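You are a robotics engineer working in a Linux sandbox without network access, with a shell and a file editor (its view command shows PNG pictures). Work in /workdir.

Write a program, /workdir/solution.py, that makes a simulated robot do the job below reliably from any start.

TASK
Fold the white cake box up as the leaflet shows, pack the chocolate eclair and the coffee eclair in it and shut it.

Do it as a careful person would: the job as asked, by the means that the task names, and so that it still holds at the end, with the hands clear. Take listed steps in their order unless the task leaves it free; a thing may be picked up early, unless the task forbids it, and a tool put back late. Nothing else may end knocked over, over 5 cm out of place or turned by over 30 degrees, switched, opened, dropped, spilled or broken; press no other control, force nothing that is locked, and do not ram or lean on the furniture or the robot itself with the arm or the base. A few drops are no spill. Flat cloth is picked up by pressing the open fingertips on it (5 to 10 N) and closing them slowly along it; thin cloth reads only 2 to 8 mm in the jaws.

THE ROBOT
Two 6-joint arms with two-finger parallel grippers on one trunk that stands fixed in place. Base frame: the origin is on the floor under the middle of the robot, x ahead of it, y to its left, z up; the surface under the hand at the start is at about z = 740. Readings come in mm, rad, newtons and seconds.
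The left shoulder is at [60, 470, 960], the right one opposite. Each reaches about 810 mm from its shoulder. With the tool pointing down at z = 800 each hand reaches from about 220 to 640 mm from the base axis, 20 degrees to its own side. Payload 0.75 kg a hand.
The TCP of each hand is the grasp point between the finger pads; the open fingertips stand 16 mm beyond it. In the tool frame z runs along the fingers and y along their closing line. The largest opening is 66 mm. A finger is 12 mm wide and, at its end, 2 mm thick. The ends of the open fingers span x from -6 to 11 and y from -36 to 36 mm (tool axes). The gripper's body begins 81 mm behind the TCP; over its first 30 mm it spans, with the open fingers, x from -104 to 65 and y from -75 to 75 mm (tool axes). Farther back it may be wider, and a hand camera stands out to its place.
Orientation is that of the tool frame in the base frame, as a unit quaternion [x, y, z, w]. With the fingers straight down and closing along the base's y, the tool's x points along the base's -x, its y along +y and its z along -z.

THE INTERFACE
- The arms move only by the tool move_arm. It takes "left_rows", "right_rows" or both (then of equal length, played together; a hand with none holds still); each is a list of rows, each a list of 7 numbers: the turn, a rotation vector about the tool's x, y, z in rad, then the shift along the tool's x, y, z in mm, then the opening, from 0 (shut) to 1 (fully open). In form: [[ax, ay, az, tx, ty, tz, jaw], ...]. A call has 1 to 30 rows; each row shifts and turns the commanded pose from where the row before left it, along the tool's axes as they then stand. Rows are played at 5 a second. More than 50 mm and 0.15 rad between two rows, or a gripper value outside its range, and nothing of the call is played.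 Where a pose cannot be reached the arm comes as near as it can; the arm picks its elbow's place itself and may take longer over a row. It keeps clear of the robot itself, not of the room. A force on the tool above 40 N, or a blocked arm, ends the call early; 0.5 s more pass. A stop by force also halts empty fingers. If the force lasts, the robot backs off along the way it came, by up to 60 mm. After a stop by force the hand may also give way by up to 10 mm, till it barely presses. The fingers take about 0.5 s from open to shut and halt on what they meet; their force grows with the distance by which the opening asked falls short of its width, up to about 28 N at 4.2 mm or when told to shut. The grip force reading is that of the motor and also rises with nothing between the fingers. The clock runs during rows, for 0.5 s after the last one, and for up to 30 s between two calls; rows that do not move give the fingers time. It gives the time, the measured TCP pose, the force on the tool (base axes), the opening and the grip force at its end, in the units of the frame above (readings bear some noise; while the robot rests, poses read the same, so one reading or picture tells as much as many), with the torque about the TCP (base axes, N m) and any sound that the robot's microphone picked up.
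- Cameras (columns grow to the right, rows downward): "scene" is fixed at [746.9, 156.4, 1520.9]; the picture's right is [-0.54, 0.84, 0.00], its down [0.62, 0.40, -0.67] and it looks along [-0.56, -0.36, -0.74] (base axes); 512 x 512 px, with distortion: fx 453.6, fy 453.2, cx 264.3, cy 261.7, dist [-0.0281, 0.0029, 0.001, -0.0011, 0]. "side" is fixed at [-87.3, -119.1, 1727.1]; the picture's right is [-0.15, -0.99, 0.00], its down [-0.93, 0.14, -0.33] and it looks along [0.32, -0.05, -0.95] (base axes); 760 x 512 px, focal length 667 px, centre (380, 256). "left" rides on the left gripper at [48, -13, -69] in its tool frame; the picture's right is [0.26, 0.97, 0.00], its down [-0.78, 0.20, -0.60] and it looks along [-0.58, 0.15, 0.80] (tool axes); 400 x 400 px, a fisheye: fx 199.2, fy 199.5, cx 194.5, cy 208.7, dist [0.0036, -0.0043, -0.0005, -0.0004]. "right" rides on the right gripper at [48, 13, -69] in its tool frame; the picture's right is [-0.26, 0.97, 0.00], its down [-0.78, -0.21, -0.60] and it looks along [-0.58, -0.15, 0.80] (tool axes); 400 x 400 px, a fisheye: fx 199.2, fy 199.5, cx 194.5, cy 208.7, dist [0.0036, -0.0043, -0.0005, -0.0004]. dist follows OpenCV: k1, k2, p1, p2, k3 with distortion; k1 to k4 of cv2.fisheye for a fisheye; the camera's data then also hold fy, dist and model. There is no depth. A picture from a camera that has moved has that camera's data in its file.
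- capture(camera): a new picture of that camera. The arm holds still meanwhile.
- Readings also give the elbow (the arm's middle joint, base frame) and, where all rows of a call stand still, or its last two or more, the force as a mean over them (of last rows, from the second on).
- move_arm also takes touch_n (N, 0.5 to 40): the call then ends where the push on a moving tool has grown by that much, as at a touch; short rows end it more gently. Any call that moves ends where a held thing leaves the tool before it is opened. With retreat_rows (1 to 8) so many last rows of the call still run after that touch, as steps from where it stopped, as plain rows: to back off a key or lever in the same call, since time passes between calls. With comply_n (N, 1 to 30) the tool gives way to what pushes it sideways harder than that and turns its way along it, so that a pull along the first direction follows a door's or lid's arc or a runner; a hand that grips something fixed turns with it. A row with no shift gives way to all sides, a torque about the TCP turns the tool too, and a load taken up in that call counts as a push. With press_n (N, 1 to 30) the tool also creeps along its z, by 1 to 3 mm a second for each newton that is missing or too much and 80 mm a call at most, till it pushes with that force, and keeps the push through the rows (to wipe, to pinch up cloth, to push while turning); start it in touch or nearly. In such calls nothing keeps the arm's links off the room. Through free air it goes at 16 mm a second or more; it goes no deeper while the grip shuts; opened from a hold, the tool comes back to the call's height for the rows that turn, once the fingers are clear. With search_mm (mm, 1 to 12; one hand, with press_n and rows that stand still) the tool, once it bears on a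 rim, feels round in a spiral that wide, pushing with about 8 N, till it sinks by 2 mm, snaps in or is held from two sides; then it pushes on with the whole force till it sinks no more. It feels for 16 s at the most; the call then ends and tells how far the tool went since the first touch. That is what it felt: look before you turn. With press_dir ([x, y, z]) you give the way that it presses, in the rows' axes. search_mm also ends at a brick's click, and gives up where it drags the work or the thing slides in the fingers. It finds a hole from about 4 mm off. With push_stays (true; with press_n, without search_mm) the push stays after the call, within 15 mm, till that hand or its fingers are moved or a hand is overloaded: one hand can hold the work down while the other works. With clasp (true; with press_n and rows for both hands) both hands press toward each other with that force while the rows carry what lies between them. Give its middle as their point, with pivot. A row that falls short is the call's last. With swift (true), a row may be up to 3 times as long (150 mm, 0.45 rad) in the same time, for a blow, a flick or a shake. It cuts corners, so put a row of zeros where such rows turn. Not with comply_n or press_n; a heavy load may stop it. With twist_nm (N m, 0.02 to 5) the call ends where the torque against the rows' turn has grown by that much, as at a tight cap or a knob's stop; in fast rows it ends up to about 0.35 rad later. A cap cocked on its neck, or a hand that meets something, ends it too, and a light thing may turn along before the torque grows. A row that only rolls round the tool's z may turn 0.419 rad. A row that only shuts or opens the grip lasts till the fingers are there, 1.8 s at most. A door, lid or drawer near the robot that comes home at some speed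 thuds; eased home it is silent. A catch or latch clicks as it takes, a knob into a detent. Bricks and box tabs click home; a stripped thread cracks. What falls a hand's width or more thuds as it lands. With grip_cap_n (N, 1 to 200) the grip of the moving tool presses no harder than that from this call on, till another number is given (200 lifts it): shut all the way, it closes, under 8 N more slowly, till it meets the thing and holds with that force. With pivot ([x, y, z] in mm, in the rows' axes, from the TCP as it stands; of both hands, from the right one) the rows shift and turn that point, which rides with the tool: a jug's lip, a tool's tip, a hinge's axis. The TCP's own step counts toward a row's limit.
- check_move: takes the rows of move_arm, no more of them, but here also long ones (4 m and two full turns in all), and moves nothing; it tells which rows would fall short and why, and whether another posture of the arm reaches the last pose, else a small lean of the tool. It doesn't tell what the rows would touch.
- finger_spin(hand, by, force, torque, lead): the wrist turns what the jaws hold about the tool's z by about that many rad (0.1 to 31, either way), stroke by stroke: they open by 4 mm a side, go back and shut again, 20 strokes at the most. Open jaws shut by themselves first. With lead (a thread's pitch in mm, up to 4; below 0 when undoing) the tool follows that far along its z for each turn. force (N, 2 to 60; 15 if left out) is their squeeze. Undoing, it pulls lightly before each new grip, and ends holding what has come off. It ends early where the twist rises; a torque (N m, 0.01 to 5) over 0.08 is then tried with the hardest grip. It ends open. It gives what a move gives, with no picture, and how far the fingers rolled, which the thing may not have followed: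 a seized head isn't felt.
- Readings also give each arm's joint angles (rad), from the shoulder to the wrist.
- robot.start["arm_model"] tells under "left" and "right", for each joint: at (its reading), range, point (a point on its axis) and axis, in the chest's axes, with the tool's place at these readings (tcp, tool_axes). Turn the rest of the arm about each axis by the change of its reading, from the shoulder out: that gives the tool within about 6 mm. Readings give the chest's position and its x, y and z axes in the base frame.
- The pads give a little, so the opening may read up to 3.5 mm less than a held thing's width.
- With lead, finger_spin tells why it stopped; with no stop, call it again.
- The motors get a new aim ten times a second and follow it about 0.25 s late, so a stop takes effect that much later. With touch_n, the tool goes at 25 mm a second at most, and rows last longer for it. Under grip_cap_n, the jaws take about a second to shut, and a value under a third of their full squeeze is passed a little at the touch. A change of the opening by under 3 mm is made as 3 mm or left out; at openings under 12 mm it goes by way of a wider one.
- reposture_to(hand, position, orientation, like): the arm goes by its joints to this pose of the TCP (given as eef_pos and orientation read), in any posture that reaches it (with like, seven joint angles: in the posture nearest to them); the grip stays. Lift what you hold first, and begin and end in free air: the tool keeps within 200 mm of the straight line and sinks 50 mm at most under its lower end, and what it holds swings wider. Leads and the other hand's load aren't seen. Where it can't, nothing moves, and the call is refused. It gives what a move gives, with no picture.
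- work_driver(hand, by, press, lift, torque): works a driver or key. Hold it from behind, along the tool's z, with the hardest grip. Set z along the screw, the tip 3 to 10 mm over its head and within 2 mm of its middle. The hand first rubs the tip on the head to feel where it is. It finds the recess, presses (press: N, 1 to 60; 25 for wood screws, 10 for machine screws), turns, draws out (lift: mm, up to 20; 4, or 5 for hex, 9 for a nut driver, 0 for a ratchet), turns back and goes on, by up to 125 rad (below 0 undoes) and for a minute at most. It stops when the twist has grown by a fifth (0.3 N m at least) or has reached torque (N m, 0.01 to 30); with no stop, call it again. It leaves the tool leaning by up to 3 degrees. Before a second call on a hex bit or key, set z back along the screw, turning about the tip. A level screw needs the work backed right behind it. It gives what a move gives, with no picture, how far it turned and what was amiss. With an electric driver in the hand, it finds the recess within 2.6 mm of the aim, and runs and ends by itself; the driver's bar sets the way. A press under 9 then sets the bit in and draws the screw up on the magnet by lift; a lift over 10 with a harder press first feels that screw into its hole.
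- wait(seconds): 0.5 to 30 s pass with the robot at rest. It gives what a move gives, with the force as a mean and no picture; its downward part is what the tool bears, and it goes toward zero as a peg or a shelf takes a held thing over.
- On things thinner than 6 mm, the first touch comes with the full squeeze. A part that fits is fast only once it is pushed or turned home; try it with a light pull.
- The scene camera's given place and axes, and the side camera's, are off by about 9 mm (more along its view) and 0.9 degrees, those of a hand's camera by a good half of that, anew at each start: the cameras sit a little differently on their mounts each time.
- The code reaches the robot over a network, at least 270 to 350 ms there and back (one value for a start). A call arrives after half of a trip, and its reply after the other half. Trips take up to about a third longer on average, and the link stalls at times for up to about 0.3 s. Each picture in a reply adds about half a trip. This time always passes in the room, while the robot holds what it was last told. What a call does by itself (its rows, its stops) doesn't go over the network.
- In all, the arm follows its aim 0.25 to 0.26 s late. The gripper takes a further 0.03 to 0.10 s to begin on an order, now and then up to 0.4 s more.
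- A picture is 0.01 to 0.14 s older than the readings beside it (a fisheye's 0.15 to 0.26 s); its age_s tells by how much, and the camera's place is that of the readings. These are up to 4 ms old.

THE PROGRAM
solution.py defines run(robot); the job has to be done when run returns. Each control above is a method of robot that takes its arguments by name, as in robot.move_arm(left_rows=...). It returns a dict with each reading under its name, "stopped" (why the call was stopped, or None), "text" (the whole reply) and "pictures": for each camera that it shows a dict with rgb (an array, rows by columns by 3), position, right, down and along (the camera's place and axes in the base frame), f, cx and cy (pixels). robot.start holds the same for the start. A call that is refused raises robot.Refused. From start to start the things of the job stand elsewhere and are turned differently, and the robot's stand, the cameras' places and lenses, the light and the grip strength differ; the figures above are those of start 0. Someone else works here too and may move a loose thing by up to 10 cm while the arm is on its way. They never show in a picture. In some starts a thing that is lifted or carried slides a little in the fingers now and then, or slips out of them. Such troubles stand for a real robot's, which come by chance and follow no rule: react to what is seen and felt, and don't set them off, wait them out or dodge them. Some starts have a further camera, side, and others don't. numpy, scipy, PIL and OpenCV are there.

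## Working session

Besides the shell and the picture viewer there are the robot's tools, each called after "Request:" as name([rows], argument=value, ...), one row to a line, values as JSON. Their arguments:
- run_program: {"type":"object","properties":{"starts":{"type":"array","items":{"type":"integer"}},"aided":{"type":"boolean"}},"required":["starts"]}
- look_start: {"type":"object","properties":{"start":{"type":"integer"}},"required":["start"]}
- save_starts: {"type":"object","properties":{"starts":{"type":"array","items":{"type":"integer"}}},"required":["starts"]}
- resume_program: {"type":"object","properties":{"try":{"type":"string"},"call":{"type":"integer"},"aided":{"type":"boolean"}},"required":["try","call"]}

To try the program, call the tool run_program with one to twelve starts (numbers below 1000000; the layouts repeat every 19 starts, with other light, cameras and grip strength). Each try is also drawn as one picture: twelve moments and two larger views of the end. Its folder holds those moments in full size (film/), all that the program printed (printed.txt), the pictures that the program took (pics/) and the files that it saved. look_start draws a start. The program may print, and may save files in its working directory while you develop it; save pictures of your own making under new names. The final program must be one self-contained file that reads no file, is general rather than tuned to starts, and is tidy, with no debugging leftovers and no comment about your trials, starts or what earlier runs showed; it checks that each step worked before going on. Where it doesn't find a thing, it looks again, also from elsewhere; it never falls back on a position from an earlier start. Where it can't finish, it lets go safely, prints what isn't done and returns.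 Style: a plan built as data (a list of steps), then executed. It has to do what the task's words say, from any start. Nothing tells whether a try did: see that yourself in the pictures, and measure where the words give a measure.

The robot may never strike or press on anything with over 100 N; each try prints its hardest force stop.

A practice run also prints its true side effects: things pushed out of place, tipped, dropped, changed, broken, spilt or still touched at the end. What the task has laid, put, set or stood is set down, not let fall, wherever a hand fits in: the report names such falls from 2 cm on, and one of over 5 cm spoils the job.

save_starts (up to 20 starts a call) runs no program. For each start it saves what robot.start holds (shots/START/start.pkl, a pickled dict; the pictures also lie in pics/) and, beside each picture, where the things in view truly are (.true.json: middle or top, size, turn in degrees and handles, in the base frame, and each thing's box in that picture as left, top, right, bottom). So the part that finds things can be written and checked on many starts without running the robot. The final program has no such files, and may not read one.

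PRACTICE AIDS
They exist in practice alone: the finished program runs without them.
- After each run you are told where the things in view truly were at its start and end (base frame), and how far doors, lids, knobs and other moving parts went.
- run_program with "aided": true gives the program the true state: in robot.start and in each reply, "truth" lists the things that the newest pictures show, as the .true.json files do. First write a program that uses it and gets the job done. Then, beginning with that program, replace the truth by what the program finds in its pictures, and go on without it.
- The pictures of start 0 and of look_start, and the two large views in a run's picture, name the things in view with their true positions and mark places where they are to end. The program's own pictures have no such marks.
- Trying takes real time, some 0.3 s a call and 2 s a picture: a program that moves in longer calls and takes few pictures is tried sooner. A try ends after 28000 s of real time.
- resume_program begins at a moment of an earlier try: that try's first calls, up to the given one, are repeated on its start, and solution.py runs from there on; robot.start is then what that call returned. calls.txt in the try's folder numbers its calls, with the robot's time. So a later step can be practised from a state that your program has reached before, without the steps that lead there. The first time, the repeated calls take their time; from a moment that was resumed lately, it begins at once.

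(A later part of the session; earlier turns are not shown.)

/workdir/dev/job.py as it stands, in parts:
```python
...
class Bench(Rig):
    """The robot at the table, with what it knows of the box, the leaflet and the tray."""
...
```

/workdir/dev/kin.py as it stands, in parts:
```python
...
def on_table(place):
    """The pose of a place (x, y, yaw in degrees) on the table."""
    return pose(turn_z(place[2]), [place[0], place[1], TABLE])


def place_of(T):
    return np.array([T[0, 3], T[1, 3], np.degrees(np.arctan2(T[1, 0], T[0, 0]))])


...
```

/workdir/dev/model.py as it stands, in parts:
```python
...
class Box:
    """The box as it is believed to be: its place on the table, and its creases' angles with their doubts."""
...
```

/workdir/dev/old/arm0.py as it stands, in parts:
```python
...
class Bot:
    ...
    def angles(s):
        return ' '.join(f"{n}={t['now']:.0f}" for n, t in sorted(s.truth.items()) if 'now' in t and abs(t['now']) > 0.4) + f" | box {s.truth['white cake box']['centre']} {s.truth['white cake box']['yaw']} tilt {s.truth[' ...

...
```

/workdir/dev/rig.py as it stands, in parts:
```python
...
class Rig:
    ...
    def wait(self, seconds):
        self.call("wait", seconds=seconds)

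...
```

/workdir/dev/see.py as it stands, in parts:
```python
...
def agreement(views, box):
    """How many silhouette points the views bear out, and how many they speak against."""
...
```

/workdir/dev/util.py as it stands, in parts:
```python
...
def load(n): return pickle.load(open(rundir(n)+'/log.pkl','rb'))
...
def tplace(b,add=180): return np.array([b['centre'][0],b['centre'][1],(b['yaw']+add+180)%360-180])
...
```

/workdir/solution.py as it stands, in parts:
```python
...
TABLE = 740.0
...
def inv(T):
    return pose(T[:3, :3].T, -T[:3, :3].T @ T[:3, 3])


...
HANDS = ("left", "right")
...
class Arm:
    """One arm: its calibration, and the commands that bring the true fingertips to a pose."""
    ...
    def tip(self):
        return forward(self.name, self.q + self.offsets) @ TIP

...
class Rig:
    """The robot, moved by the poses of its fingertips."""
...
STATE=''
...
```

```bash
cd /workdir/dev && cat ops.py
```

```text
# ---------------------------------------------------------------- standing a wall up with one hand


class Wall:
    """A wall that the right hand folds up alone, one finger on the floor inside it and one outside.

    Its frame lies on the crease, with x outward. bend is how far the hand tilts with the wall in its jaws."""

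    def __init__(self, name, u, v, heading, height, yaw, bend=None):
        self.name, self.height, self.yaw, self.bend = name, height, yaw, bend
        self.frame = pose(turn_z(heading), [u, v, 0])

    def astride(self, tilt, gap, inset, z=BOARD, jaws=None):
        """The inner finger stands inset before the crease, and the outer one gap from it, tilt degrees up."""
        T = self.frame @ by_finger(down(self.yaw, (tilt, 0)), (-inset, 0, z), np.sign(self.yaw), gap)
        return T, gap if jaws is None else jaws

    def gripped(self, tilt, radius, gap=0):
        """The wall is in the jaws, radius from the crease, and leans inward by tilt."""
        return self.frame @ pose(rot(-Y * np.radians(tilt)), Z * BOARD / 2) @ pose(down(self.yaw), Z * radius), gap

    def squeezed(self, angle, squeeze=2.0):
        """The inner finger stands well inside, and the outer one bends the wall over to the angle."""
        c, s = np.cos(np.radians(angle)), np.sin(np.radians(angle))
        x, z = 46 + 31 * c + 1.5 * s, 31 * s - 1.5 * c - 1.5
        return self.astride(np.degrees(np.arctan2(z, x)), np.hypot(x, z), 46, jaws=np.hypot(x, z) - squeeze)

    def lookout(self):
        return self.astride(0, 60, 20)[0]

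    def poses(self):
        goals = [self.astride(-3, min(SPAN, self.height + 17), 11), self.astride(20, 50, 4), self.astride(42, 45, 3)]
        if self.bend:
            goals += [self.gripped(0, 12), self.gripped(self.bend, 18)]
        return [("right", T) for T, _ in goals]


def land(bench, wall, tilt, gap, inset, push):
    bench.move("right", wall.astride(tilt, gap, inset, 60), rest=0)
    bench.move("right", wall.astride(tilt, gap, inset, 12), step=14)
    bench.settle("right")
    bench.move("right", wall.astride(tilt, gap, inset), step=3, rest=0)
    bench.bear("right", -push * Z, rest=3)


def let_wall_go(bench, wall, tilt, gap, inset):
    here = bench.where("right")
    bench.bear("right", 0 * Z)
    bench.move("right", here, here, wall.astride(tilt, gap, inset, 5), wall.astride(0, gap, inset, 25), rest=0)


def lift_edge(bench, wall, angle, attempt):
    """Catches the flat wall's edge with the outer finger and tilts the hand, which starts the crease."""
    height, wide = wall.height, min(SPAN, wall.height + 17)
    tilt = -3 + (0, -0.8, 0.7)[attempt % 3] + 0.6 * min(angle, 3)
    bench.box.expect(wall.name, 10, 10)
    land(bench, wall, tilt, wide, 11, 19)
    bench.bear("right", -19 * Z - 6 * wall.frame[:3, 0])
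    bench.move("right", wall.astride(tilt, height + 11, 14, jaws=height + 4), step=3, rest=3, grip_cap_n=12)
    bench.move("right", wall.astride(19, height + 9, 14, jaws=height + 4), turn=0.05, rest=22)
    let_wall_go(bench, wall, 19, wide, 8)


def lift_further(bench, wall, angle):
    """With the inner finger in the crease, swings the wall higher by its edge."""
    inset, tilt, rest, cap, push = (6, 26, 14, 10, 17) if angle < 13 else (4, 42, 28, 12, 14)
    gap = inset + wall.height * np.cos(np.radians(angle)) + (1.5 - 0.087 * wall.height) * np.sin(np.radians(angle))
    wide = min(SPAN, gap + 12)
    bench.box.expect(wall.name, angle + 12, 12)
    land(bench, wall, 0, wide, inset, push)
    bench.move("right", wall.astride(0, gap, inset, jaws=gap - 9), rest=5, grip_cap_n=cap)
    gap = bench.arms["right"].width + 1.5 - inset
    bench.move("right", wall.astride(tilt, gap, 3, jaws=gap - 9), turn=0.05, rest=rest)
    let_wall_go(bench, wall, tilt, wide, 3)


def bend_in_jaws(bench, wall, angle):
    """Shuts the jaws on the half-raised wall and holds it beyond upright, since card springs back."""
    gap = wall.height * np.cos(np.radians(min(angle, 80))) + 14
    bench.box.expect(wall.name, 0.6 * (88 + wall.bend), 14)
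    bench.move("right", wall.astride(0, gap, 3, 60), rest=0)
    bench.move("right", wall.astride(0, gap, 3, 9), step=14)
    bench.move("right", wall.astride(0, 3, 3, 11, jaws=0), step=1.5, rest=3, grip_cap_n=28)
    radius = max(18.0, bench.arms["right"].tip()[2, 3] - TABLE)
    bench.bear("right", -3 * Z)
    bench.trace("right", [wall.gripped(tilt, radius) for tilt in (*np.arange(0, wall.bend, 3.5), wall.bend)], rest=2)
    bench.wait(9)
    bench.bear("right", 0 * Z)
    bench.move("right", *[wall.gripped(tilt, radius) for tilt in np.linspace(wall.bend, 0, 9)])
    bench.move("right", wall.gripped(0, radius, 30), wall.gripped(0, 70, 30), rest=0)


def bend_flat(bench, wall):
    """Lays the wall nearly flat on the panel it hangs on, so that it springs back to upright."""
    bench.box.expect(wall.name, 88, 12)
    bench.move("right", wall.astride(15, SPAN, 36, 60), rest=0)
    bench.move("right", wall.astride(15, SPAN, 36, 12), step=14)
    bench.settle("right")
    bench.move("right", wall.astride(15, SPAN, 46, 10), wall.astride(15, SPAN, 46), step=4, rest=0)
    bench.bear("right", -22 * Z, rest=3)
    bench.move("right", wall.astride(20, 62, 46), rest=0, grip_cap_n=28)
    bench.trace("right", [wall.squeezed(angle) for angle in range(80, 169, 4)], rest=3)
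    bench.wait(8)
    bench.move("right", *[wall.squeezed(angle, 0) for angle in range(168, 100, -12)], rest=0)
    here = bench.where("right")
    bench.bear("right", 0 * Z)
    bench.move("right", here, here, wall.astride(25, SPAN, 46, 8), wall.astride(15, SPAN, 46, 70), rest=0)


def raise_wall(bench, attempt, wall):
    """One stage of standing a wall up, chosen by how far up it is."""
    bench.park("left")
    bench.inspect("right", wall.lookout(), SPAN)
    angle = max(0.0, bench.box.angles[wall.name]) + (4 if wall.name == "inner" else 0)
    if angle < 12:
        lift_edge(bench, wall, angle, attempt)
    elif angle < 39:
        lift_further(bench, wall, angle)
    elif angle > 58 and "wing" in wall.name:
        bend_flat(bench, wall)
    else:
        bend_in_jaws(bench, wall, angle)
    bench.inspect("right", wall.lookout(), SPAN)


# ---------------------------------------------------------------- the ears


class Ear:
    """An ear of a standing side wall, swung inward between the half-open fingers of one hand."""

    def __init__(self, name, hand, lean, gap):
        self.name, self.hand, self.lean, self.gap = name, hand, lean, gap
        self.corner = np.array([1 if "far" in name else -1, 1 if "front" in name else -1, 0])

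    def axes(self, angle):
        """The ear's direction from its crease, and the way it is pushed."""
        c, s = np.cos(np.radians(angle)), np.sin(np.radians(angle))
        return self.corner * [-s, c, 0], self.corner * [-c, -s, 0]

    def forked(self, angle, z=17.0, play=0.0):
        along, push = self.axes(angle)
        R = down(self.corner[0] * self.corner[1] * (angle - 90), self.lean)
        point = 83.3 * self.corner + Z * z + 44 * along - (BOARD / 2 + play) * push
        return by_finger(R, point, -np.sign(R[:, 1] @ push), self.gap), self.gap

    def prodded(self, angle, z=32.0, play=0.0):
        along, push = self.axes(angle)
        return pose(down(0, (0, 18)), self.corner * [82.5, 83.3, 0] + Z * z + 40 * along - (9 + play) * push), 0

    def poses(self):
        return [(self.hand, self.forked(angle)[0]) for angle in (0, 45, 90, 132)]


def fold_ear(bench, attempt, ear):
    hand, loose = ear.hand, ear.gap / 2
    bench.inspect(hand, ear.forked(0)[0], ear.gap)
    first = float(np.clip(bench.box.angles[ear.name], 0, 80))
    bench.box.expect(ear.name, 74, 25)
    bench.move(hand, ear.forked(first, 87, loose), rest=0)
    bench.move(hand, ear.forked(first, 55, loose), step=14)
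    bench.settle(hand)
    bench.move(hand, ear.forked(first, 17, loose), step=10)
    bench.trace(hand, [ear.forked(angle) for angle in np.arange(first, 136, 3)])
    bench.wait(8)
    bench.trace(hand, [ear.forked(angle, 17, loose * min(1, (135 - angle) / 30)) for angle in range(135, 80, -6)])
    bench.move(hand, ear.forked(81, 75, loose), step=14, rest=0)
    bench.inspect(hand, ear.forked(90)[0])


def overfold_ears(bench, attempt, ears):
    """Bends the back ears far in, so that they stand square and leave the back wall room."""
    bench.inspect("right", ears[0].prodded(70)[0], 0)
    for ear in ears:
        bench.box.expect(ear.name, 90, 6)
        bench.move("right", ear.prodded(66, 100, 5), rest=0)
        bench.move("right", ear.prodded(66, 32, 5), step=14)
        bench.trace("right", [ear.prodded(angle) for angle in range(70, 156, 5)], rest=25)
        bench.trace("right", [ear.prodded(angle) for angle in range(150, 69, -10)])
        bench.move("right", ear.prodded(70, 100), rest=0)
    bench.inspect("right", ears[-1].prodded(70)[0])


# ---------------------------------------------------------------- the front wall


def scoop(v, z):
    """The left hand's lower finger, aslant, at a point before the front wall."""
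    return by_finger(down(0, (0, -45)), (-10, v, z), 1, SPAN), SPAN


def on_front(angle, radius):
    c, s = np.cos(np.radians(angle)), np.sin(np.radians(angle))
    return scoop(86.6 + radius * c + 1.5 * s, 1.5 + radius * s)


def raise_front(bench, attempt):
    """Slides a finger under the raised inner wall and swings the front wall up."""
    bench.inspect("left", scoop(192, 0)[0], SPAN)
    bench.box.expect("front", 40, 14)
    bench.box.expect("top", 6, 2)
    bench.move("left", scoop(196, 12), step=14)
    bench.settle("left")
    bench.move("left", scoop(188, 4), scoop(148, 4), step=3, rest=2)
    bench.trace("left", [on_front(angle, 60 - 0.16 * angle) for angle in range(3, 93, 2)], rest=3)
    bench.wait(8)
    bench.trace("left", [on_front(angle, 45) for angle in range(90, 40, -6)], rest=0)
    bench.move("left", scoop(150, 35), scoop(185, 45), step=8, rest=0)
    bench.inspect("left", rolling(160, 0, 30, 48, 0)[0], 48)


def rolling(v, z, tilt, gap, lean):
    """The left hand's upper finger at a point of the roll; the lower one stays outside the front wall."""
    return by_finger(down(0, (lean, -tilt)), (-15, v, z), -1, gap), gap


ROLL = [(100, 80, 30, 48, 0), (66, 78, 28, 48, 0), (50, 56, 22, 46, 5), (52, 38, 18, 38, 10), (60, 26, 14, 29, 14),
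        (70, 20, 10, 18, 18), (77, 18, 6, 11, 22)]
PINCH = pose(down(0, (27, 0)), [-22, 82.5, 15])


def on_roll(u, v, z, lean=(-18, 20)):
    return pose(down(-90, lean), [u, v, z]), 0


def press_roll(bench, u, v, lean, force):
    bench.move("right", on_roll(u, v, 68, lean), step=12, grip_cap_n=200)
    bench.settle("right")
    bench.move("right", on_roll(u, v, 54, lean), step=2.5, rest=0)
    bench.bear("right", -force * Z, rest=16)
    bench.bear("right", 0 * Z, rest=3)
    bench.move("right", on_roll(u, v, 75, lean), step=12, rest=0)


def roll_front(bench, attempt):
    """Rolls the inner wall over the ears, pinches it to the front wall and presses its tabs into their slots."""
    bench.inspect("left", rolling(160, 0, 30, 48, 0)[0], 48)
    _, v, z = apply(panel_poses(bench.box.angles)["inner"], [0, 188.5, 0])
    v = max(v + 12, 125.0)
    bench.move("left", rolling(v + 5, z + 25, 30, 48, 0), rolling(v, max(z - 11, 66.0), 30, 48, 0), step=10)
    bench.settle("left")
    for name, angle, doubt in (("front", 80, 20), ("top", 50, 3), ("inner", 120, 20)):
        bench.box.expect(name, angle, doubt)
    bench.seen_from = None
    for key in ROLL:
        bench.follow("left", bench.arms["left"].course([bench.world(rolling(*key))], 2, 0.02), grip_cap_n=200)
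    bench.move("left", (PINCH, 8), step=2, turn=0.03, rest=4)
    for name in ("far side", "near side", "far front ear", "near front ear", "front"):
        bench.box.expect(name, 89, 3)
    bench.box.expect("top", 60, 1)
    bench.box.expect("inner", 120, 1)
    bench.bear("right", 0 * Z, rest=2)
    bench.holder = None
    bench.move("right", shifted(bench.where("right"), [0, -20, 70]), rest=0)
    clicks = bench.clicks
    for v in (80, 78, 82):
        bench.move("right", on_roll(60, 50, 110), rest=3)
        bench.observe("right")
        press_roll(bench, 60, v, (-18, 20), 29)
        if bench.clicks > clicks:
            break
    bench.move("right", on_roll(30, -40, HOVER), rest=0)
    bench.move("left", (bench.where("left"), 30), rest=3)
    bench.park("left")
    for name, angle, doubt in (("front", 89, 15), ("top", 82, 1), ("inner", 98, 15)):
        bench.box.expect(name, angle, doubt)
    bench.inspect("right", on_roll(0, 80, 0, (0, -4))[0], 0)
    if bench.box.angles["front"] > 80:
        press_roll(bench, 0, 80, (0, -4), 27)
        bench.box.expect("front", 89, 15)
        bench.inspect("right", on_roll(0, 80, 0, (0, -4))[0])


# ---------------------------------------------------------------- the back wall and the lid


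def lid_point(back, lid, length, off):
    """A point so far along the lid from its crease, and so far off its outer face."""
    return apply(panel_poses({"back": back, "lid": lid})["lid"], [0, -135.5 - length, -off])


def behind_lid(back, lid, length, tilt, off, gap=0):
    """The right hand's upper fingertip at a point of the lid's outer face."""
    return by_finger(down(0, (0, tilt)), lid_point(back, lid, length, off), 1, gap), gap


def lid_course(keys, gap, step):
    course = []
    for a, b in zip(np.array(keys, float), np.array(keys[1:], float)):
        distance, angle = apart(behind_lid(*a, gap)[0], behind_lid(*b, gap)[0])
        count = int(max(distance / step, angle / 0.05, 1))
        course += [behind_lid(*(a + (b - a) * k / count), gap) for k in range(1, count + 1)]
    return course


def on_flap(lift, flap, gap, off=0.0):
    """The lid's flap is between the jaws, with the lid lifted by so many degrees."""
    frame = panel_poses({"back": 0.45 * lift, "lid": 0.55 * lift, "flap": flap})["flap"]
    return frame @ pose(rot(X * np.pi / 2) @ down(), [0, -313.1 - off, BOARD / 2]), gap


def from_behind(v, z, tilt=50, gap=0):
    return pose(down(0, (0, tilt)), [0, v, z]), gap


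def lift_lid(bench, attempt):
    """Lifts the lid by its flap till it stays off the table, so that a finger fits under it."""
    flap = bench.box.angles["flap"]
    bench.inspect("right", on_flap(0, 80, 0)[0], 30)
    first = max(0.0, bench.box.angles["back"] + bench.box.angles["lid"])
    bench.box.expect("back", 11, 8)
    bench.box.expect("lid", 6, 8)
    bench.move("right", on_flap(first, flap, 30, 60), rest=0)
    bench.move("right", on_flap(first, flap, 30), step=14)
    bench.settle("right")
    bench.move("right", on_flap(first, flap, 0), rest=3, grip_cap_n=20)
    bench.trace("right", [on_flap(lift, flap, 0) for lift in np.arange(first, 49, 2.5)], rest=30)
    bench.trace("right", [on_flap(lift, flap, 0) for lift in range(45, 20, -3)])
    bench.move("right", on_flap(20, flap, 30), on_flap(20, flap, 30, 60), rest=0)
    bench.inspect("right", from_behind(-340, 0, 20)[0])


BACK_UP = [(3, 7, 128, 50, 2), (25, 25, 115, 62, 2), (45, 28, 70, 62, 2), (70, 28, 40, 60, 2), (92, 32, 30, 55, 1)]


def raise_back(bench, attempt):
    """Pushes the back wall upright from under the lid."""
    bench.inspect("right", from_behind(-340, 0, 20)[0], 0)
    bench.box.expect("back", 42, 12)
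    bench.box.expect("lid", 9, 8)
    bench.move("right", from_behind(-330, 12), rest=0, grip_cap_n=200)
    bench.move("right", from_behind(-262, 12), step=10, rest=0)
    bench.trace("right", lid_course(BACK_UP, 0, 3.5), rest=2)
    bench.wait(8)
    bench.trace("right", lid_course([BACK_UP[-1], (45, 15, 40, 58, 6)], 0, 6), rest=0)
    bench.move("right", from_behind(-300, 80), rest=0)
    bench.inspect("right", from_behind(-300, 0, 20)[0])


def on_corner(lid):
    """The right hand spans the back edge: one finger behind the upright back wall, one on the lid."""
    low, high = np.array([0, -88.3, 42]), lid_point(90, lid, 48, 0)
    _, v, z = high - low
    return pose(down(0, (0, np.degrees(np.arctan2(z, v)))), (low + high) / 2), np.hypot(v, z)


def shoehorn(v, z):
    """The left hand's fingers as a ramp for the flap, their inner corner at a point."""
    return pose(down(90, (0, -17)), [0, v + 4.6, z - 1.4]), 56


BACKSTOP = pose(down(90, (0, -35)), [0, 90, 43])


def shut_lid(bench, attempt):
    """Swings the lid over against the left hand's backing, tucks the flap in and presses the lid home."""
    bench.park("left")
    bench.inspect("right", from_behind(-300, 0, 20)[0], 64)
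    bench.inspect("left", shifted(BACKSTOP, 25 * Y), 56)
    bench.move("left", (shifted(BACKSTOP, [0, 25, 40]), 56), shifted(BACKSTOP, 10 * Y), step=12)
    bench.settle("left")
    bench.move("left", BACKSTOP, step=3)
    back, lid, flap = (bench.box.angles[name] for name in ("back", "lid", "flap"))
    length = next((l for l in range(50, 120, 5) if lid_point(back, lid, l, 18)[2] > 61), 120)
    keys = [(back, lid, length, 60, 18), (back + 3, lid, length, 60, 2), (max(70, back + 6), lid + 8, 40, 55, 2),
            (91, lid + 14, 36, 46, 1), (91, 56, 44, 38, 1), (91, 66, 50, 31, 1)]
    start, gap = behind_lid(*keys[0], 64)
    for name, angle, doubt in (("back", 60, 20), ("lid", 50, 25)):
        bench.box.expect(name, angle, doubt)
    bench.move("right", (shifted(start, [0, -300 - start[1, 3], 25]), gap), rest=0)
    bench.move("right", start, step=14)
    bench.trace("right", lid_course(keys, 64, 2.5), rest=2)
    bench.move("right", on_corner(67), step=2, turn=0.02, rest=3, grip_cap_n=200)
    bench.move("left", shifted(BACKSTOP, [0, 30, 10]), shoehorn(112, 80), step=12)
    bench.settle("left")
    bench.bear("left", -6 * Y)
    bench.move("left", shoehorn(95, 77), shoehorn(82, 68), shoehorn(69, 62), step=3, rest=2)

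    def together(lids, vs, zs):
        bench.play({"left": [bench.world(shoehorn(v, z)) for v, z in zip(vs, zs)],
                    "right": [bench.world(on_corner(angle)) for angle in lids]}, rest=2)

    together(np.linspace(67, 70, 4), [69] * 4, np.linspace(62, 55, 4))
    bench.bear("right", -10 * Z + 3 * Y)
    lids = np.linspace(70, 84, 18)
    together(lids, np.maximum(69, 69 + 1.2 * (lids - 77)), [55] * len(lids))
    bench.bear("left", 0 * Z)
    bench.move("left", shoehorn(100, 66), step=4)
    bench.bear("right", 0 * Z, rest=2)
    bench.move("right", shifted(bench.where("right"), [0, -10, 40]), step=5, rest=0)
    bench.move("right", shifted(bench.where("right"), [0, -120, 40]), rest=0)
    bench.move("left", shoehorn(170, 100), rest=0)
    for name, angle, doubt in (("back", 88, 16), ("lid", 88, 28), ("flap", 88, 3)):
        bench.box.expect(name, angle, doubt)
    for hand in HANDS:
        bench.park(hand)
    bench.wait(5)
    bench.inspect("left", pose(down(-90, (0, -20)), [0, 150, 0]))
    bench.park("left")


# ---------------------------------------------------------------- the eclairs

SLOTS = [np.array([u, -8.0, BOARD]) for u in (28, -28)]
ECLAIR_GAP = 46.0


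def in_box(bench, place):
    """Whether an eclair at this place lies on the box's floor, clear of where the wings and the flap go."""
    corners = apply(inv(on_table(bench.box.place)) @ on_table(place), list(product((-14, 14), (-50, 50), [0])))
    return bool(np.all(np.abs(corners[:, 0]) < 75) and np.all(np.abs(corners[:, 1] + 6) < 76))


def count_packed(bench):
    """Looks into the box and notes the eclairs that lie in it."""
    bench.seen_from = None
    bench.inspect("left", pose(down(-90, (0, -12)), [0, 70, 0]), SPAN)
    view, bench.packed = bench.view("left"), []
    for _ in range(2):
        place, likeness = find_eclair([view], bench.box.place, (64, 48), bench.packed)
        if likeness > 0.4 and in_box(bench, place):
            bench.packed.append(place)


def find_loose_eclair(bench):
    """Looks for an eclair outside the box: over the tray first, then farther round."""
    for offset, reach in (((0, 0), 120), ((0, -130), 130), ((0, 130), 130), ((90, 0), 130), ((0, -260), 130)):
        centre = bench.tray[:2] + offset
        above = pose(down(-60), [max(centre[0] - 20, 260), centre[1], TABLE + 150])
        bench.travel("left", above, SPAN, HOVER, rest=3)
        place, likeness = find_eclair([bench.view("left")], centre, (reach, reach), bench.packed)
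        if likeness > 0.35:
            return place
    raise Blocked("no loose eclair is in sight")


def choose_grasp(bench, place):
    """The hand's pose in the eclair's frame, and the eclair's pose in the box, that suit the arm best."""
    B = on_table(bench.box.place)
    taken = [apply(inv(B), [*packed[:2], TABLE])[0] for packed in bench.packed]
    slots = [max(SLOTS, key=lambda slot: abs(slot[0] - taken[0]))] if taken else SLOTS

    def cost(choice):
        grasp, slot = choice
        u, v, z = apply(slot @ grasp, HAND_POINTS).T
        walls = np.max([z - 54, np.min([78 - np.abs(u), 76 - v, v + 82], 0), v - 92], 0).min()
        pick = on_table(place) @ grasp
        return (bench.strain("left", pick) + bench.strain("left", B @ slot @ grasp) + lack(walls, 8)
                + lack(bench.room(apply(pick, HAND_POINTS))[0], 20) + 4 * grasp[0, 2] ** 2 + grasp[1, 2] ** 2)

    grasps = [pose(down(yaw, lean), Z * (5 + 0.3 * abs(lean[0])))
              for yaw in (90, -90) for lean in product(range(-18, 19, 6), range(-30, 31, 6))]
    return min(product(grasps, [pose(turn_z(yaw), slot) for slot in slots for yaw in (0, 180)]), key=cost)


def pack_eclair(bench, attempt):
    """Takes one eclair gently by its sides and sets it down in the box."""
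    arm = bench.arms["left"]
    bench.park("right")
    place = find_loose_eclair(bench)
    for _ in range(3):
        grasp, slot = choose_grasp(bench, place)
        bench.travel("left", at_height(on_table(place) @ grasp, TABLE + 90), ECLAIR_GAP + 8, HOVER, rest=3)
        seen, likeness = find_eclair([bench.view("left")], place, (24, 24), bench.packed)
        if likeness < 0.35:
            raise Blocked("the eclair is no longer there")
        seen[2] = place[2] + (seen[2] - place[2] + 90) % 180 - 90
        moved, place = np.linalg.norm(seen - place), seen
        if moved < 12:
            break
    on_tray = np.all(np.abs(apply(inv(on_table(bench.tray)), [*place[:2], TABLE])[:2]) < TRAY_HALF)
    pick = shifted(on_table(place) @ grasp, Z * (4 if on_tray else 0))
    bench.go("left", (shifted(pick, 35 * Z), ECLAIR_GAP + 8), step=14)
    bench.settle("left")
    bench.go("left", pick, step=6)
    bench.settle("left")
    bench.go("left", (pick, 0), rest=8, grip_cap_n=4)
    if not 18 < arm.width < 40:
        raise Blocked("the jaws missed the eclair")
    put = slot @ grasp
    bench.go("left", shifted(pick, 72 * Z), step=10, rest=0, patience=0)
    bench.travel("left", bench.world(shifted(put, 70 * Z)), height=0)
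    bench.move("left", shifted(put, 20 * Z), step=10, patience=0)
    bench.settle("left")
    bench.move("left", shifted(put, 1 * Z), step=4, rest=2, patience=0)
    bench.move("left", (bench.where("left"), ECLAIR_GAP), rest=4)
    bench.move("left", shifted(put, 70 * Z), step=10, rest=0)
    count_packed(bench)
```

```bash
cd /workdir/dev && cat > shim.py <<'EOF'


# ---- development shim
import pickle, base64, sys, traceback, time as _time
LOG, TRUE, COUNT, MARK = [], {}, [0], {}
SHORT = {'left side':'far side','right side':'near side','left front ear':'far front ear','right front ear':'near front ear','left back ear':'far back ear','right back ear':'near back ear','left lid wing':'far wing','right lid wing':'near wing','front wall':'front','wall top':'top','inner wall':'inner','back wall':'back','lid flap':'flap','white cake box':'box'}
def _truth(r):
    for t in r.get('truth') or []:
        n = t['name'].replace('white cake box ', ''); TRUE[SHORT.get(n, n)] = t
def _where():
    f, out = sys._getframe(2), []
    while f:
        out.append(f'{f.f_code.co_name}:{f.f_lineno}'); f = f.f_back
    return out
def _entry(s, kind, **kw):
    LOG.append(dict(kind=kind, n=COUNT[0], t=MARK.get('t', 0), truth=dict(TRUE), cpu=_time.process_time(), box=deepcopy(s.box.__dict__) if getattr(s, 'box', None) else None, **kw)); return LOG[-1]
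_call = Rig.call
def call(s, control, **kw):
    COUNT[0] += 1
    try: r = _call(s, control, **kw)
    except Blocked as e:
        _entry(s, 'refused', why=str(e), stack=_where()); raise
    _truth(r); MARK['t'] = r.get('time_s', MARK.get('t', 0))
    e = _entry(s, 'pic' if control == 'capture' else 'move', control=control, stack=_where(), r={k: v for k, v in r.items() if k not in ('pictures', 'truth')},
               arms={h: deepcopy(a.__dict__) for h, a in s.arms.items()})
    if control == 'capture':
        e.update(cam=kw['camera'], pic=r['pictures'][kw['camera']], fixed=dict(s.fixed), leaflet=s.leaflet, tray=s.tray)
    return r
Rig.call = call
def true_box():
    b = TRUE['box']; return np.array([b['centre'][0], b['centre'][1], (b['yaw'] + 360) % 360 - 180])
_observe = Bench.observe
def observe(s, *hands):
    prior = deepcopy(s.box.__dict__)
    try: views = _observe(s, *hands)
    except Blocked:
        _entry(s, 'observe', prior=prior, ok=False, hands=hands); raise
    _entry(s, 'observe', prior=prior, ok=True, hands=hands, agree=agreement(views, s.box))
    if 'angles' in FLAGS and TRUE:
        for n in s.box.angles:
            if n in TRUE: s.box.angles[n] = float(TRUE[n]['now'])
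    if 'place' in FLAGS and TRUE:
        if 'dB' not in MARK: MARK['dB'] = on_table(s.box.place) @ inv(on_table(true_box()))
        s.box.place = place_of(MARK['dB'] @ on_table(true_box()))
    return views
Bench.observe = observe
def _save(bench):
    d = {k: v for k, v in bench.__dict__.items() if k not in ('robot', 'arms', 'box')}
    return pickle.dumps(dict(d=d, arms={h: a.__dict__ for h, a in bench.arms.items()}, box=bench.box.__dict__ if bench.box else None, n=COUNT[0], truth=TRUE, mark=MARK))
class Stop(BaseException): pass
_plan = build_plan
def build_plan():
    def spy(i, step):
        def act(bench, attempt, *things):
            if MARK.get('moved') != COUNT[0] and 'nomark' not in FLAGS and LOG and LOG[-1]['kind'] != 'move': bench.wait(0.5)
            _entry(bench, 'attempt', step=i, words=step.words, attempt=attempt, state=_save(bench))
            if i > LAST: raise Stop()
            try: step.act(bench, attempt, *things)
            except Blocked as e:
                _entry(bench, 'blocked', step=i, why=str(e)); raise
            _entry(bench, 'acted', step=i, done=bool(step.done(bench)))
        return step._replace(act=act)
    plan = [spy(i, s) for i, s in enumerate(_plan())]
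    MARK_PLAN[:] = plan
    return plan[FIRST:]
MARK_PLAN = []
_init = Bench.__init__
def init(s, robot):
    _truth(robot.start)
    if not STATE: return _init(s, robot)
    st = pickle.loads(base64.b64decode(STATE))
    s.__dict__.update(st['d']); s.robot = robot; s.arms = {h: Arm(h) for h in HANDS}
    for h in HANDS: s.arms[h].__dict__.update(st['arms'][h])
    s.box = Box(np.zeros(3)); s.box.__dict__.update(st['box']); COUNT[0] = st['n']; MARK.update(st['mark'])
    TRUE.update({**st['truth'], **TRUE}); BENCH.append(s)
Bench.__init__ = init
BENCH = []
_perform = perform
def perform(bench, step, following):
    if bench.holder and BENCH:
        BENCH.clear()
        for p in MARK_PLAN:
            if p.holder and p.holder[0] == bench.holder[0] and np.allclose(p.holder[1], bench.holder[1]): bench.holder = p.holder
    return _perform(bench, step, following)
_run = run
def run(robot):
    try: globals().get('experiment', _run)(robot)
    except Stop: print('stopped for practice')
    except Exception: print(traceback.format_exc()[-900:])
    finally: pickle.dump(LOG, open('log.pkl', 'wb'))
EOF
cat > mk.py <<'EOF'
# usage: mk.py final | mk.py [from=RUN[.start]:call] [last=N] [flags=a,b] [exp=file]
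import sys,pickle,glob,base64
D='/workdir/dev/'
src=''.join(open(D+p+'.py').read() for p in 'head kin cam model rig see calib job ops plan'.split() if glob.glob(D+p+'.py'))
o=dict(a.split('=') for a in sys.argv[1:] if '=' in a)
if 'final' not in sys.argv:
    state,first='',0
    if 'from' in o:
        r,n=o['from'].split(':'); a=r.split('.'); run=sorted(glob.glob(f'/workdir/runs/{int(a[0]):03d}_'+(f'start{a[1]}' if len(a)>1 else '*')))[0]
        e=[l for l in pickle.load(open(run+'/log.pkl','rb')) if l['kind']=='attempt' and l['n']==int(n)][0]
        state,first=base64.b64encode(e['state']).decode(),int(o.get('first',e['step'])); print(run,e['words'])
    src+=f"\nSTATE={state!r}\nFIRST={first}\nLAST={o.get('last',99)}\nFLAGS={o.get('flags','').split(',')!r}\n"+open(D+'shim.py').read()
    if 'exp' in o: src+=open(D+o['exp']).read()
open('/workdir/solution.py','w').write(src)
compile(src,'solution.py','exec')
EOF
cat > lg.py <<'EOF'
# lg.py RUN[.start] [a b]  : attempts, or all calls from a to b ;  lg.py RUN all -> one line per start
exec(open('/workdir/dev/util.py').read())
AB={'far side':'fs','near side':'ns','far front ear':'ffe','near front ear':'nfe','far back ear':'fbe','near back ear':'nbe','far wing':'fw','near wing':'nw','front':'fr','top':'top','inner':'in','back':'bk','lid':'lid','flap':'fl'}
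I=lambda v:','.join(f'{x:.0f}' for x in v)
def tang(e): return {n:e['truth'][n]['now'] for n in AB if n in e['truth'] and 'now' in e['truth'][n]}
def tb(e): return tplace(e['truth']['box']) if 'box' in e['truth'] else None
def diffs(e,lim=4):
    t=tang(e); return ' '.join(f"{AB[n]}:{e['box']['angles'][n]:.0f}/{t[n]:.0f}" for n in t if abs(e['box']['angles'][n]-t[n])>lim)
def attempts(L,lo=0,hi=99):
    said={};dB=None;line='';worst=0;step=0
    for e in L:
        if e['kind']=='attempt':
            step=e['step'];line=f"[{e['n']}] {e['t']:.0f}s {e['step']}.{e['attempt']} {e['words'][:26]}";worst=0;stops=0
        if e['kind']=='move' and e['r'].get('stopped') and line: stops+=1
        if e['kind']=='observe' and e['ok'] and tb(e) is not None:
            if dB is None: dB=on_table(e['box']['place'])@inv(on_table(tb(e)))
            d=e['box']['place']-place_of(dB@on_table(tb(e))); worst=max(worst,np.hypot(d[0],d[1])+abs(d[2])*1.5)
        if e['kind'] in('blocked','acted'):
            t=tang(e) or (e['box']['angles'] if e['box'] else {}); ch=' '.join(f'{AB[n]}={v:.0f}' for n,v in t.items() if abs(v-said.get(n,0))>=2); said.update({n:v for n,v in t.items() if abs(v-said.get(n,0))>=2})
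            if lo<=step<=hi: print(line,'|',ch,'|',I(e['box']['place']) if e['box'] else '',f'e{worst:.0f}' if worst>3 else '',f's{stops}' if stops else '',diffs(e) if e['box'] else '', e.get('why','')[:70] or ('OK' if e['done'] else ''))
        if e['kind']=='refused' and lo<=step<=hi: print('   refused',e['n'],e['why'][:150])
def calls(L,a,b):
    said={};dB=np.eye(4);first=True
    for e in L:
        if e['kind']=='observe' and e['ok'] and first and tb(e) is not None: dB=on_table(e['box']['place'])@inv(on_table(tb(e))); first=False
        t=tang(e); ch=' '.join(f'{AB[n]}={v:.0f}' for n,v in t.items() if abs(v-said.get(n,0))>=1.5); said.update({n:v for n,v in t.items() if abs(v-said.get(n,0))>=1.5})
        if not a<=e['n']<=b: last=e if e['kind']=='move' else locals().get('last'); continue
        if e['kind']=='move':
            B=dB@on_table(tb(e)) if tb(e) is not None else on_table(e['box']['place']); out=''
            for h in HANDS:
                A=Arm(h);A.__dict__.update(e['arms'][h])
                if A.aim[2,3]<TABLE+200 and (last is None or np.abs(last['arms'][h]['q']-A.q).max()>0.003 or abs(last['arms'][h]['width']-A.width)>.5):
                    out+=f" {h[0]} {I((inv(B)@A.tip())[:3,3])} e{I(B[:3,:3].T@(A.tip()-A.aim)[:3,3])} w{A.width:.0f} F{I(B[:3,:3].T@e['r'][h+'_wrist_force'])}"
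            fn=[s for s in e['stack'] if s.split(':')[0] not in('call','play','go','move','trace','bear','wait','travel','rise','follow','<listcomp>')][0]
            P=place_of(B); mv=I(P) if last is None or tb(e) is None or np.abs(tb(e)-tb(last)).max()>=1 else ''
            tl=e['truth'].get('box',{}).get('tilt')
            print(f"{e['n']} {fn}{out} {ch} {mv}",f't{tl}' if tl else '',('STOP '+e['r']['stopped'][10:60]) if e['r'].get('stopped') else '',*re.findall('heard:.*|out of reach',e['r'].get('text','')))
            last=e
        elif e['kind']=='observe': print(f"{e['n']} OBS",e['hands'],e.get('agree'),'' if e['ok'] else 'FAILED',I(e['box']['place']-place_of(dB@on_table(tb(e)))) if tb(e) is not None else I(e['box']['place']),diffs(e,3))
        elif e['kind']!='pic': print(e['n'],e['kind'],e.get('words',''),e.get('why',''))
if __name__=='__main__':
    a=sys.argv
    if len(a)>2 and a[2]=='all':
        for d in sorted(glob.glob(f'/workdir/runs/{int(a[1]):03d}_*')):
            print('==',d[-12:]); attempts(pickle.load(open(d+'/log.pkl','rb')),*map(int,a[3:]))
    elif len(a)>2 and a[2]=='s': attempts(load(a[1]),*map(int,a[3:]))
    elif len(a)>2: calls(load(a[1]),int(a[2]),int(a[3]))
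    else: attempts(load(a[1]))
EOF
python mk.py flags=angles last=6 && ls ../runs | tail -4 && cat mont.py
```

```text
065_start2
066_start2
067_start0
067_start5
import sys,pickle,glob,cv2,numpy as np
# usage: mont.py run [sel] [cols] [size]
a=sys.argv[1].split('.'); run=sorted(glob.glob(f'/workdir/runs/{int(a[0]):03d}_'+(f'start{a[1]}' if len(a)>1 else '*')))[0]
L=[l for l in pickle.load(open(run+'/log.pkl','rb')) if l['kind']=='pic']
sel=sys.argv[2] if len(sys.argv)>2 else ':'
idx=list(range(len(L)))
idx=eval(f'idx[{sel}]') if ':' in sel else [int(i) for i in sel.split(',')]
cols=int(sys.argv[3]) if len(sys.argv)>3 else 4
S=int(sys.argv[4]) if len(sys.argv)>4 else 400
ims=[]
for i in idx:
    l=L[i]; im=l['pic']['rgb'][:,:,::-1].copy()
    if im.shape[1]>im.shape[0]:
        m=(im.shape[1]-im.shape[0])//2; im=im[:,m:m+im.shape[0]]
    im=cv2.resize(im,(S,S),interpolation=cv2.INTER_CUBIC if S>im.shape[0] else cv2.INTER_AREA)
    cv2.putText(im,f"{i} {l['cam']} {l['tag']}",(3,14),0,0.45,(0,255,0),1); ims.append(im)
while len(ims)%cols: ims.append(ims[0]*0)
cv2.imwrite('/workdir/v/m.png',np.vstack([np.hstack(ims[i:i+cols]) for i in range(0,len(ims),cols)]))
print(len(L))
```

```bash
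cd /workdir/dev && python mk.py flags=angles
```

```text
(no output)
```

Request:
run_program(starts=[2,0], aided=true)

```text
start 2: the program ran to its end; ended at 1059 s after 523 calls; force stops 3, the hardest at 40 N; side effects: none; picture: runs/068_start2/film.png
truly, at the start (base frame, mm): white cake box middle [349.0, -236.0, 741.0], turned -177.0 degrees; chocolate eclair middle [478.0, 201.0, 756.0], turned -105.0 degrees; white cake box inside top [349.0, -238.0, 743.0], turned -177.0 degrees; coffee eclair middle [458.0, 127.0, 756.0], turned -105.0 degrees; white cake box left side middle [455.0, -230.0, 741.0], turned to 0.0 degrees (shut 90.0, open 0.0); white cake box left back ear middle [461.0, -341.0, 741.0], turned to 0.0 degrees (shut 90.0, open 0.0); white cake box back wall middle [355.0, -347.0, 741.0], turned to -0.0 degrees (shut 90.0, open 0.0); white cake box left front ear middle [448.0, -118.0, 741.0], turned to -0.0 degrees (shut 90.0, open 0.0); cake box leaflet middle [674.0, -267.0, 873.0], turned -89.0 degrees; white cake box front wall middle [343.0, -125.0, 741.0], turned to -0.0 degrees (shut 90.0, open 0.0); small baking tray middle [468.0, 164.0, 745.0], turned -105.0 degrees; white cake box right side middle [243.0, -242.0, 741.0], turned to 0.0 degrees (shut 90.0, open 0.0); white cake box left lid wing middle [457.0, -451.0, 741.0], turned to 0.0 degrees (shut 90.0, open 0.0); white cake box wall top middle [341.0, -97.0, 741.0], turned to -0.0 degrees (shut 90.0, open 0.0); white cake box right back ear middle [249.0, -352.0, 741.0], turned to 0.0 degrees (shut 90.0, open 0.0); white cake box lid middle [361.0, -453.0, 741.0], turned to 0.0 degrees (shut 90.0, open 0.0)
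truly, at the end (base frame, mm): white cake box middle [370.0, -247.0, 742.0], turned -171.0 degrees; chocolate eclair middle [478.0, 201.0, 756.0], turned -105.0 degrees; white cake box inside top [370.0, -249.0, 743.0], turned -171.0 degrees; coffee eclair middle [458.0, 127.0, 756.0], turned -105.0 degrees; white cake box right lid wing middle [310.0, -480.0, 742.0], turned to 0.2 degrees (shut 90.0, open 0.0); white cake box right back ear middle [325.0, -343.0, 771.0], turned to 81.5 degrees (shut 90.0, open 0.0); white cake box lid middle [404.0, -462.0, 741.0], turned to 0.0 degrees (shut 90.0, open 0.0); white cake box back wall middle [388.0, -357.0, 742.0], turned to -0.1 degrees (shut 90.0, open 0.0); white cake box lid flap middle [420.0, -562.0, 742.0], turned to 0.0 degrees (shut 90.0, open 0.0); white cake box left back ear middle [440.0, -325.0, 769.0], turned to 80.7 degrees (shut 90.0, open 0.0); white cake box right side middle [285.0, -261.0, 766.0], turned to 78.8 degrees (shut 90.0, open 0.0); white cake box left lid wing middle [499.0, -450.0, 742.0], turned to 0.2 degrees (shut 90.0, open 0.0); white cake box left side middle [453.0, -234.0, 766.0], turned to 83.3 degrees (shut 90.0, open 0.0); white cake box right front ear middle [295.0, -161.0, 771.0], turned to 62.6 degrees (shut 90.0, open 0.0); white cake box left front ear middle [412.0, -148.0, 769.0], turned to 72.8 degrees (shut 90.0, open 0.0); white cake box front wall middle [353.0, -137.0, 742.0], turned to 0.0 degrees (shut 90.0, open 0.0)
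truly, parts that move: white cake box left side turns from 90 (shut) to 0 (open) degrees: 0 at the start, 0 to 141.9 on the way, 83.3 at the end; white cake box left back ear turns from 90 (shut) to 0 (open) degrees: 0 at the start, -12.2 to 137.7 on the way, 80.7 at the end; white cake box back wall turns from 90 (shut) to 0 (open) degrees: -0 at the start, -1.5 to 0.2 on the way, -0.1 at the end; white cake box left front ear turns from 90 (shut) to 0 (open) degrees: -0 at the start, -11.9 to 134.6 on the way, 72.8 at the end; white cake box front wall turns from 90 (shut) to 0 (open) degrees: -0 at the start, -0.1 to 1.2 on the way, 0 at the end; white cake box right side turns from 90 (shut) to 0 (open) degrees: 0 at the start, 0 to 140.2 on the way, 78.8 at the end; white cake box left lid wing turns from 90 (shut) to 0 (open) degrees: 0 at the start, 0 to 0.2 on the way, 0.2 at the end; white cake box wall top turns from 90 (shut) to 0 (open) degrees: -0 at the start, -0.1 to 13.4 on the way, 0.1 at the end
Not done: lift the inner wall's edge; raise the front wall; roll the inner wall into its slots; stand the lid's far wing up; stand the lid's near wing up; stand the lid's flap up; set the back ears square; lift the lid off the table; raise the back wall; pack the first eclair; pack the second eclair; shut the lid

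start 0: the program ran to its end; ended at 692 s after 375 calls; force stops 0; side effects: none; picture: runs/068_start0/film.png
truly, at the start (base frame, mm): white cake box middle [302.0, -275.0, 741.0], turned -177.0 degrees; chocolate eclair middle [295.0, 131.0, 756.0], turned -162.0 degrees; white cake box inside top [302.0, -277.0, 743.0], turned -177.0 degrees; coffee eclair middle [222.0, 108.0, 756.0], turned -162.0 degrees; white cake box left back ear middle [414.0, -380.0, 741.0], turned to 0.0 degrees (shut 90.0, open 0.0); cake box leaflet middle [586.0, -262.0, 873.0], turned -87.0 degrees; white cake box left side middle [408.0, -270.0, 741.0], turned to 0.0 degrees (shut 90.0, open 0.0); white cake box back wall middle [308.0, -387.0, 741.0], turned to -0.0 degrees (shut 90.0, open 0.0); white cake box left lid wing middle [410.0, -490.0, 741.0], turned to 0.0 degrees (shut 90.0, open 0.0); white cake box lid middle [314.0, -492.0, 741.0], turned to 0.0 degrees (shut 90.0, open 0.0); small baking tray middle [258.0, 120.0, 745.0], turned -162.0 degrees; white cake box right back ear middle [202.0, -392.0, 741.0], turned to 0.0 degrees (shut 90.0, open 0.0); white cake box left front ear middle [402.0, -157.0, 741.0], turned to -0.0 degrees (shut 90.0, open 0.0); white cake box inner wall middle [293.0, -109.0, 741.0], turned to 0.0 degrees (shut 90.0, open 0.0); white cake box right side middle [196.0, -281.0, 741.0], turned to 0.0 degrees (shut 90.0, open 0.0); white cake box front wall middle [296.0, -164.0, 741.0], turned to -0.0 degrees (shut 90.0, open 0.0)
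truly, at the end (base frame, mm): white cake box middle [366.0, -180.0, 742.0], turned 178.0 degrees; chocolate eclair middle [290.0, 144.0, 756.0], turned -162.0 degrees; white cake box inside top [366.0, -182.0, 743.0], turned 178.0 degrees; coffee eclair middle [217.0, 121.0, 756.0], turned -162.0 degrees; white cake box lid flap middle [353.0, -499.0, 742.0], turned to 0.0 degrees (shut 90.0, open 0.0); white cake box right lid wing middle [261.0, -397.0, 742.0], turned to 0.2 degrees (shut 90.0, open 0.0); white cake box lid middle [357.0, -397.0, 741.0], turned to 0.2 degrees (shut 90.0, open 0.0); white cake box right back ear middle [277.0, -288.0, 766.0], turned to -1.1 degrees (shut 90.0, open 0.0); white cake box left lid wing middle [453.0, -405.0, 742.0], turned to 0.2 degrees (shut 90.0, open 0.0); white cake box back wall middle [362.0, -292.0, 742.0], turned to -0.2 degrees (shut 90.0, open 0.0); white cake box left back ear middle [446.0, -294.0, 766.0], turned to -1.1 degrees (shut 90.0, open 0.0); white cake box right side middle [282.0, -177.0, 766.0], turned to 83.7 degrees (shut 90.0, open 0.0); cake box leaflet middle [587.0, -262.0, 873.0], turned -88.0 degrees; white cake box left side middle [450.0, -184.0, 766.0], turned to 84.0 degrees (shut 90.0, open 0.0); small baking tray middle [253.0, 133.0, 745.0], turned -162.0 degrees
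truly, parts that move: white cake box left back ear turns from 90 (shut) to 0 (open) degrees: 0 at the start, -11.4 to 0.1 on the way, -1.1 at the end; white cake box left side turns from 90 (shut) to 0 (open) degrees: 0 at the start, 0 to 141.6 on the way, 84 at the end; white cake box back wall turns from 90 (shut) to 0 (open) degrees: -0 at the start, -1.2 to 0.1 on the way, -0.2 at the end; white cake box left lid wing turns from 90 (shut) to 0 (open) degrees: 0 at the start, 0 to 0.2 on the way, 0.2 at the end; white cake box lid turns from 90 (shut) to 0 (open) degrees: 0 at the start, -0.1 to 0.2 on the way, 0.2 at the end; white cake box right back ear turns from 90 (shut) to 0 (open) degrees: 0 at the start, -12.8 to 0.3 on the way, -1.1 at the end; white cake box left front ear turns from 90 (shut) to 0 (open) degrees: -0 at the start, -11.1 to 3.5 on the way, 1.2 at the end; white cake box inner wall turns from 90 (shut) to 0 (open) degrees: 0 at the start, 0 to 0 on the way, 0 at the end
fold the far back ear in: the box is not where it was expected
fold the far back ear in: the box is not where it was expected
fold the far back ear in: the box is not where it was expected
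Not done: fold the far back ear in; fold the near back ear in; fold the far front ear in; fold the near front ear in; lift the inner wall's edge; raise the front wall; roll the inner wall into its slots; stand the lid's far wing up; stand the lid's near wing up; stand the lid's flap up; set the back ears square; lift the lid off the table; raise the back wall; pack the first eclair; pack the second eclair; shut the lid
```

```bash
cd /workdir/dev && python lg.py 68 all
```

```text
== s/068_start0
[0] 0s 0.0 find the things and calibr |  | 301,-272,3    OK
[39] 86s 1.0 stand the far side wall up |  | 288,-276,3    
[59] 120s 1.1 stand the far side wall up | fs=9 | 278,-276,2    
[87] 168s 1.2 stand the far side wall up | fs=14 | 324,-305,1    
[104] 198s 1.3 stand the far side wall up | fs=31 | 321,-306,1    
[120] 231s 1.4 stand the far side wall up | fs=44 | 319,-305,2    
[136] 266s 1.5 stand the far side wall up | fs=84 | 318,-306,2    OK
[159] 321s 2.0 stand the near side wall u | ns=10 | 371,-188,-2 e7   
[192] 370s 2.1 stand the near side wall u | ns=16 | 372,-188,-2 e6   
[225] 421s 2.2 stand the near side wall u | ns=32 | 373,-189,-4 e4   
[243] 456s 2.3 stand the near side wall u | ns=40 | 370,-187,-3 e7   
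[275] 509s 2.4 stand the near side wall u | ns=84 | 365,-182,-2 e10   OK
[300] 568s 3.0 fold the far back ear in |  | 365,-181,-2    the box is not where it was expected
[326] 618s 3.1 fold the far back ear in |  | 361,-148,-3    the box is not where it was expected
== s/068_start2
[0] 0s 0.0 find the things and calibr |  | 341,-227,3    OK
[39] 86s 1.0 stand the far side wall up | fs=9 | 329,-230,4 e3   
[60] 122s 1.1 stand the far side wall up | fs=16 | 320,-231,4    
[74] 148s 1.2 stand the far side wall up | fs=32 | 314,-232,4 e3   
[89] 181s 1.3 stand the far side wall up | fs=44 | 310,-234,5 e4   
[105] 215s 1.4 stand the far side wall up | fs=84 | 307,-234,6    OK
[132] 275s 2.0 stand the near side wall u |  | 395,-187,4  s1  
[151] 306s 2.1 stand the near side wall u |  | 404,-186,4    
[166] 333s 2.2 stand the near side wall u | ns=9 | 405,-185,4  s1  
[182] 361s 2.3 stand the near side wall u | ns=14 | 408,-184,3  s1  
[199] 390s 2.4 stand the near side wall u | ns=30 | 412,-182,3    
[215] 422s 2.5 stand the near side wall u | ns=42 | 416,-182,3    
[230] 453s 2.6 stand the near side wall u | ns=83 | 418,-181,3 e4   OK
[251] 507s 3.0 fold the far back ear in | fs=78 fbe=81 | 422,-183,2 e12   OK
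[299] 612s 4.0 fold the near back ear in | fs=84 ns=80 nbe=82 | 371,-165,4 e6   OK
[328] 677s 5.0 fold the far front ear in | ffe=73 | 371,-164,4 e5   OK
[347] 725s 6.0 fold the near front ear in | nfe=63 | 371,-165,4 e5   OK
[367] 774s 7.0 lift the inner wall's edge |  | 367,-174,5    
[387] 818s 7.1 lift the inner wall's edge |  | 367,-183,6    
[401] 843s 7.2 lift the inner wall's edge |  | 366,-190,6    
[415] 868s 7.3 lift the inner wall's edge |  | 366,-197,6    
[429] 893s 7.4 lift the inner wall's edge |  | 365,-203,7    
[443] 919s 7.5 lift the inner wall's edge |  | 363,-211,7    
[458] 945s 7.6 lift the inner wall's edge |  | 363,-218,8    
[472] 970s 7.7 lift the inner wall's edge |  | 363,-224,9    
[486] 996s 7.8 lift the inner wall's edge |  | 362,-232,9    
[500] 1021s 7.9 lift the inner wall's edge |  | 362,-239,9    
```

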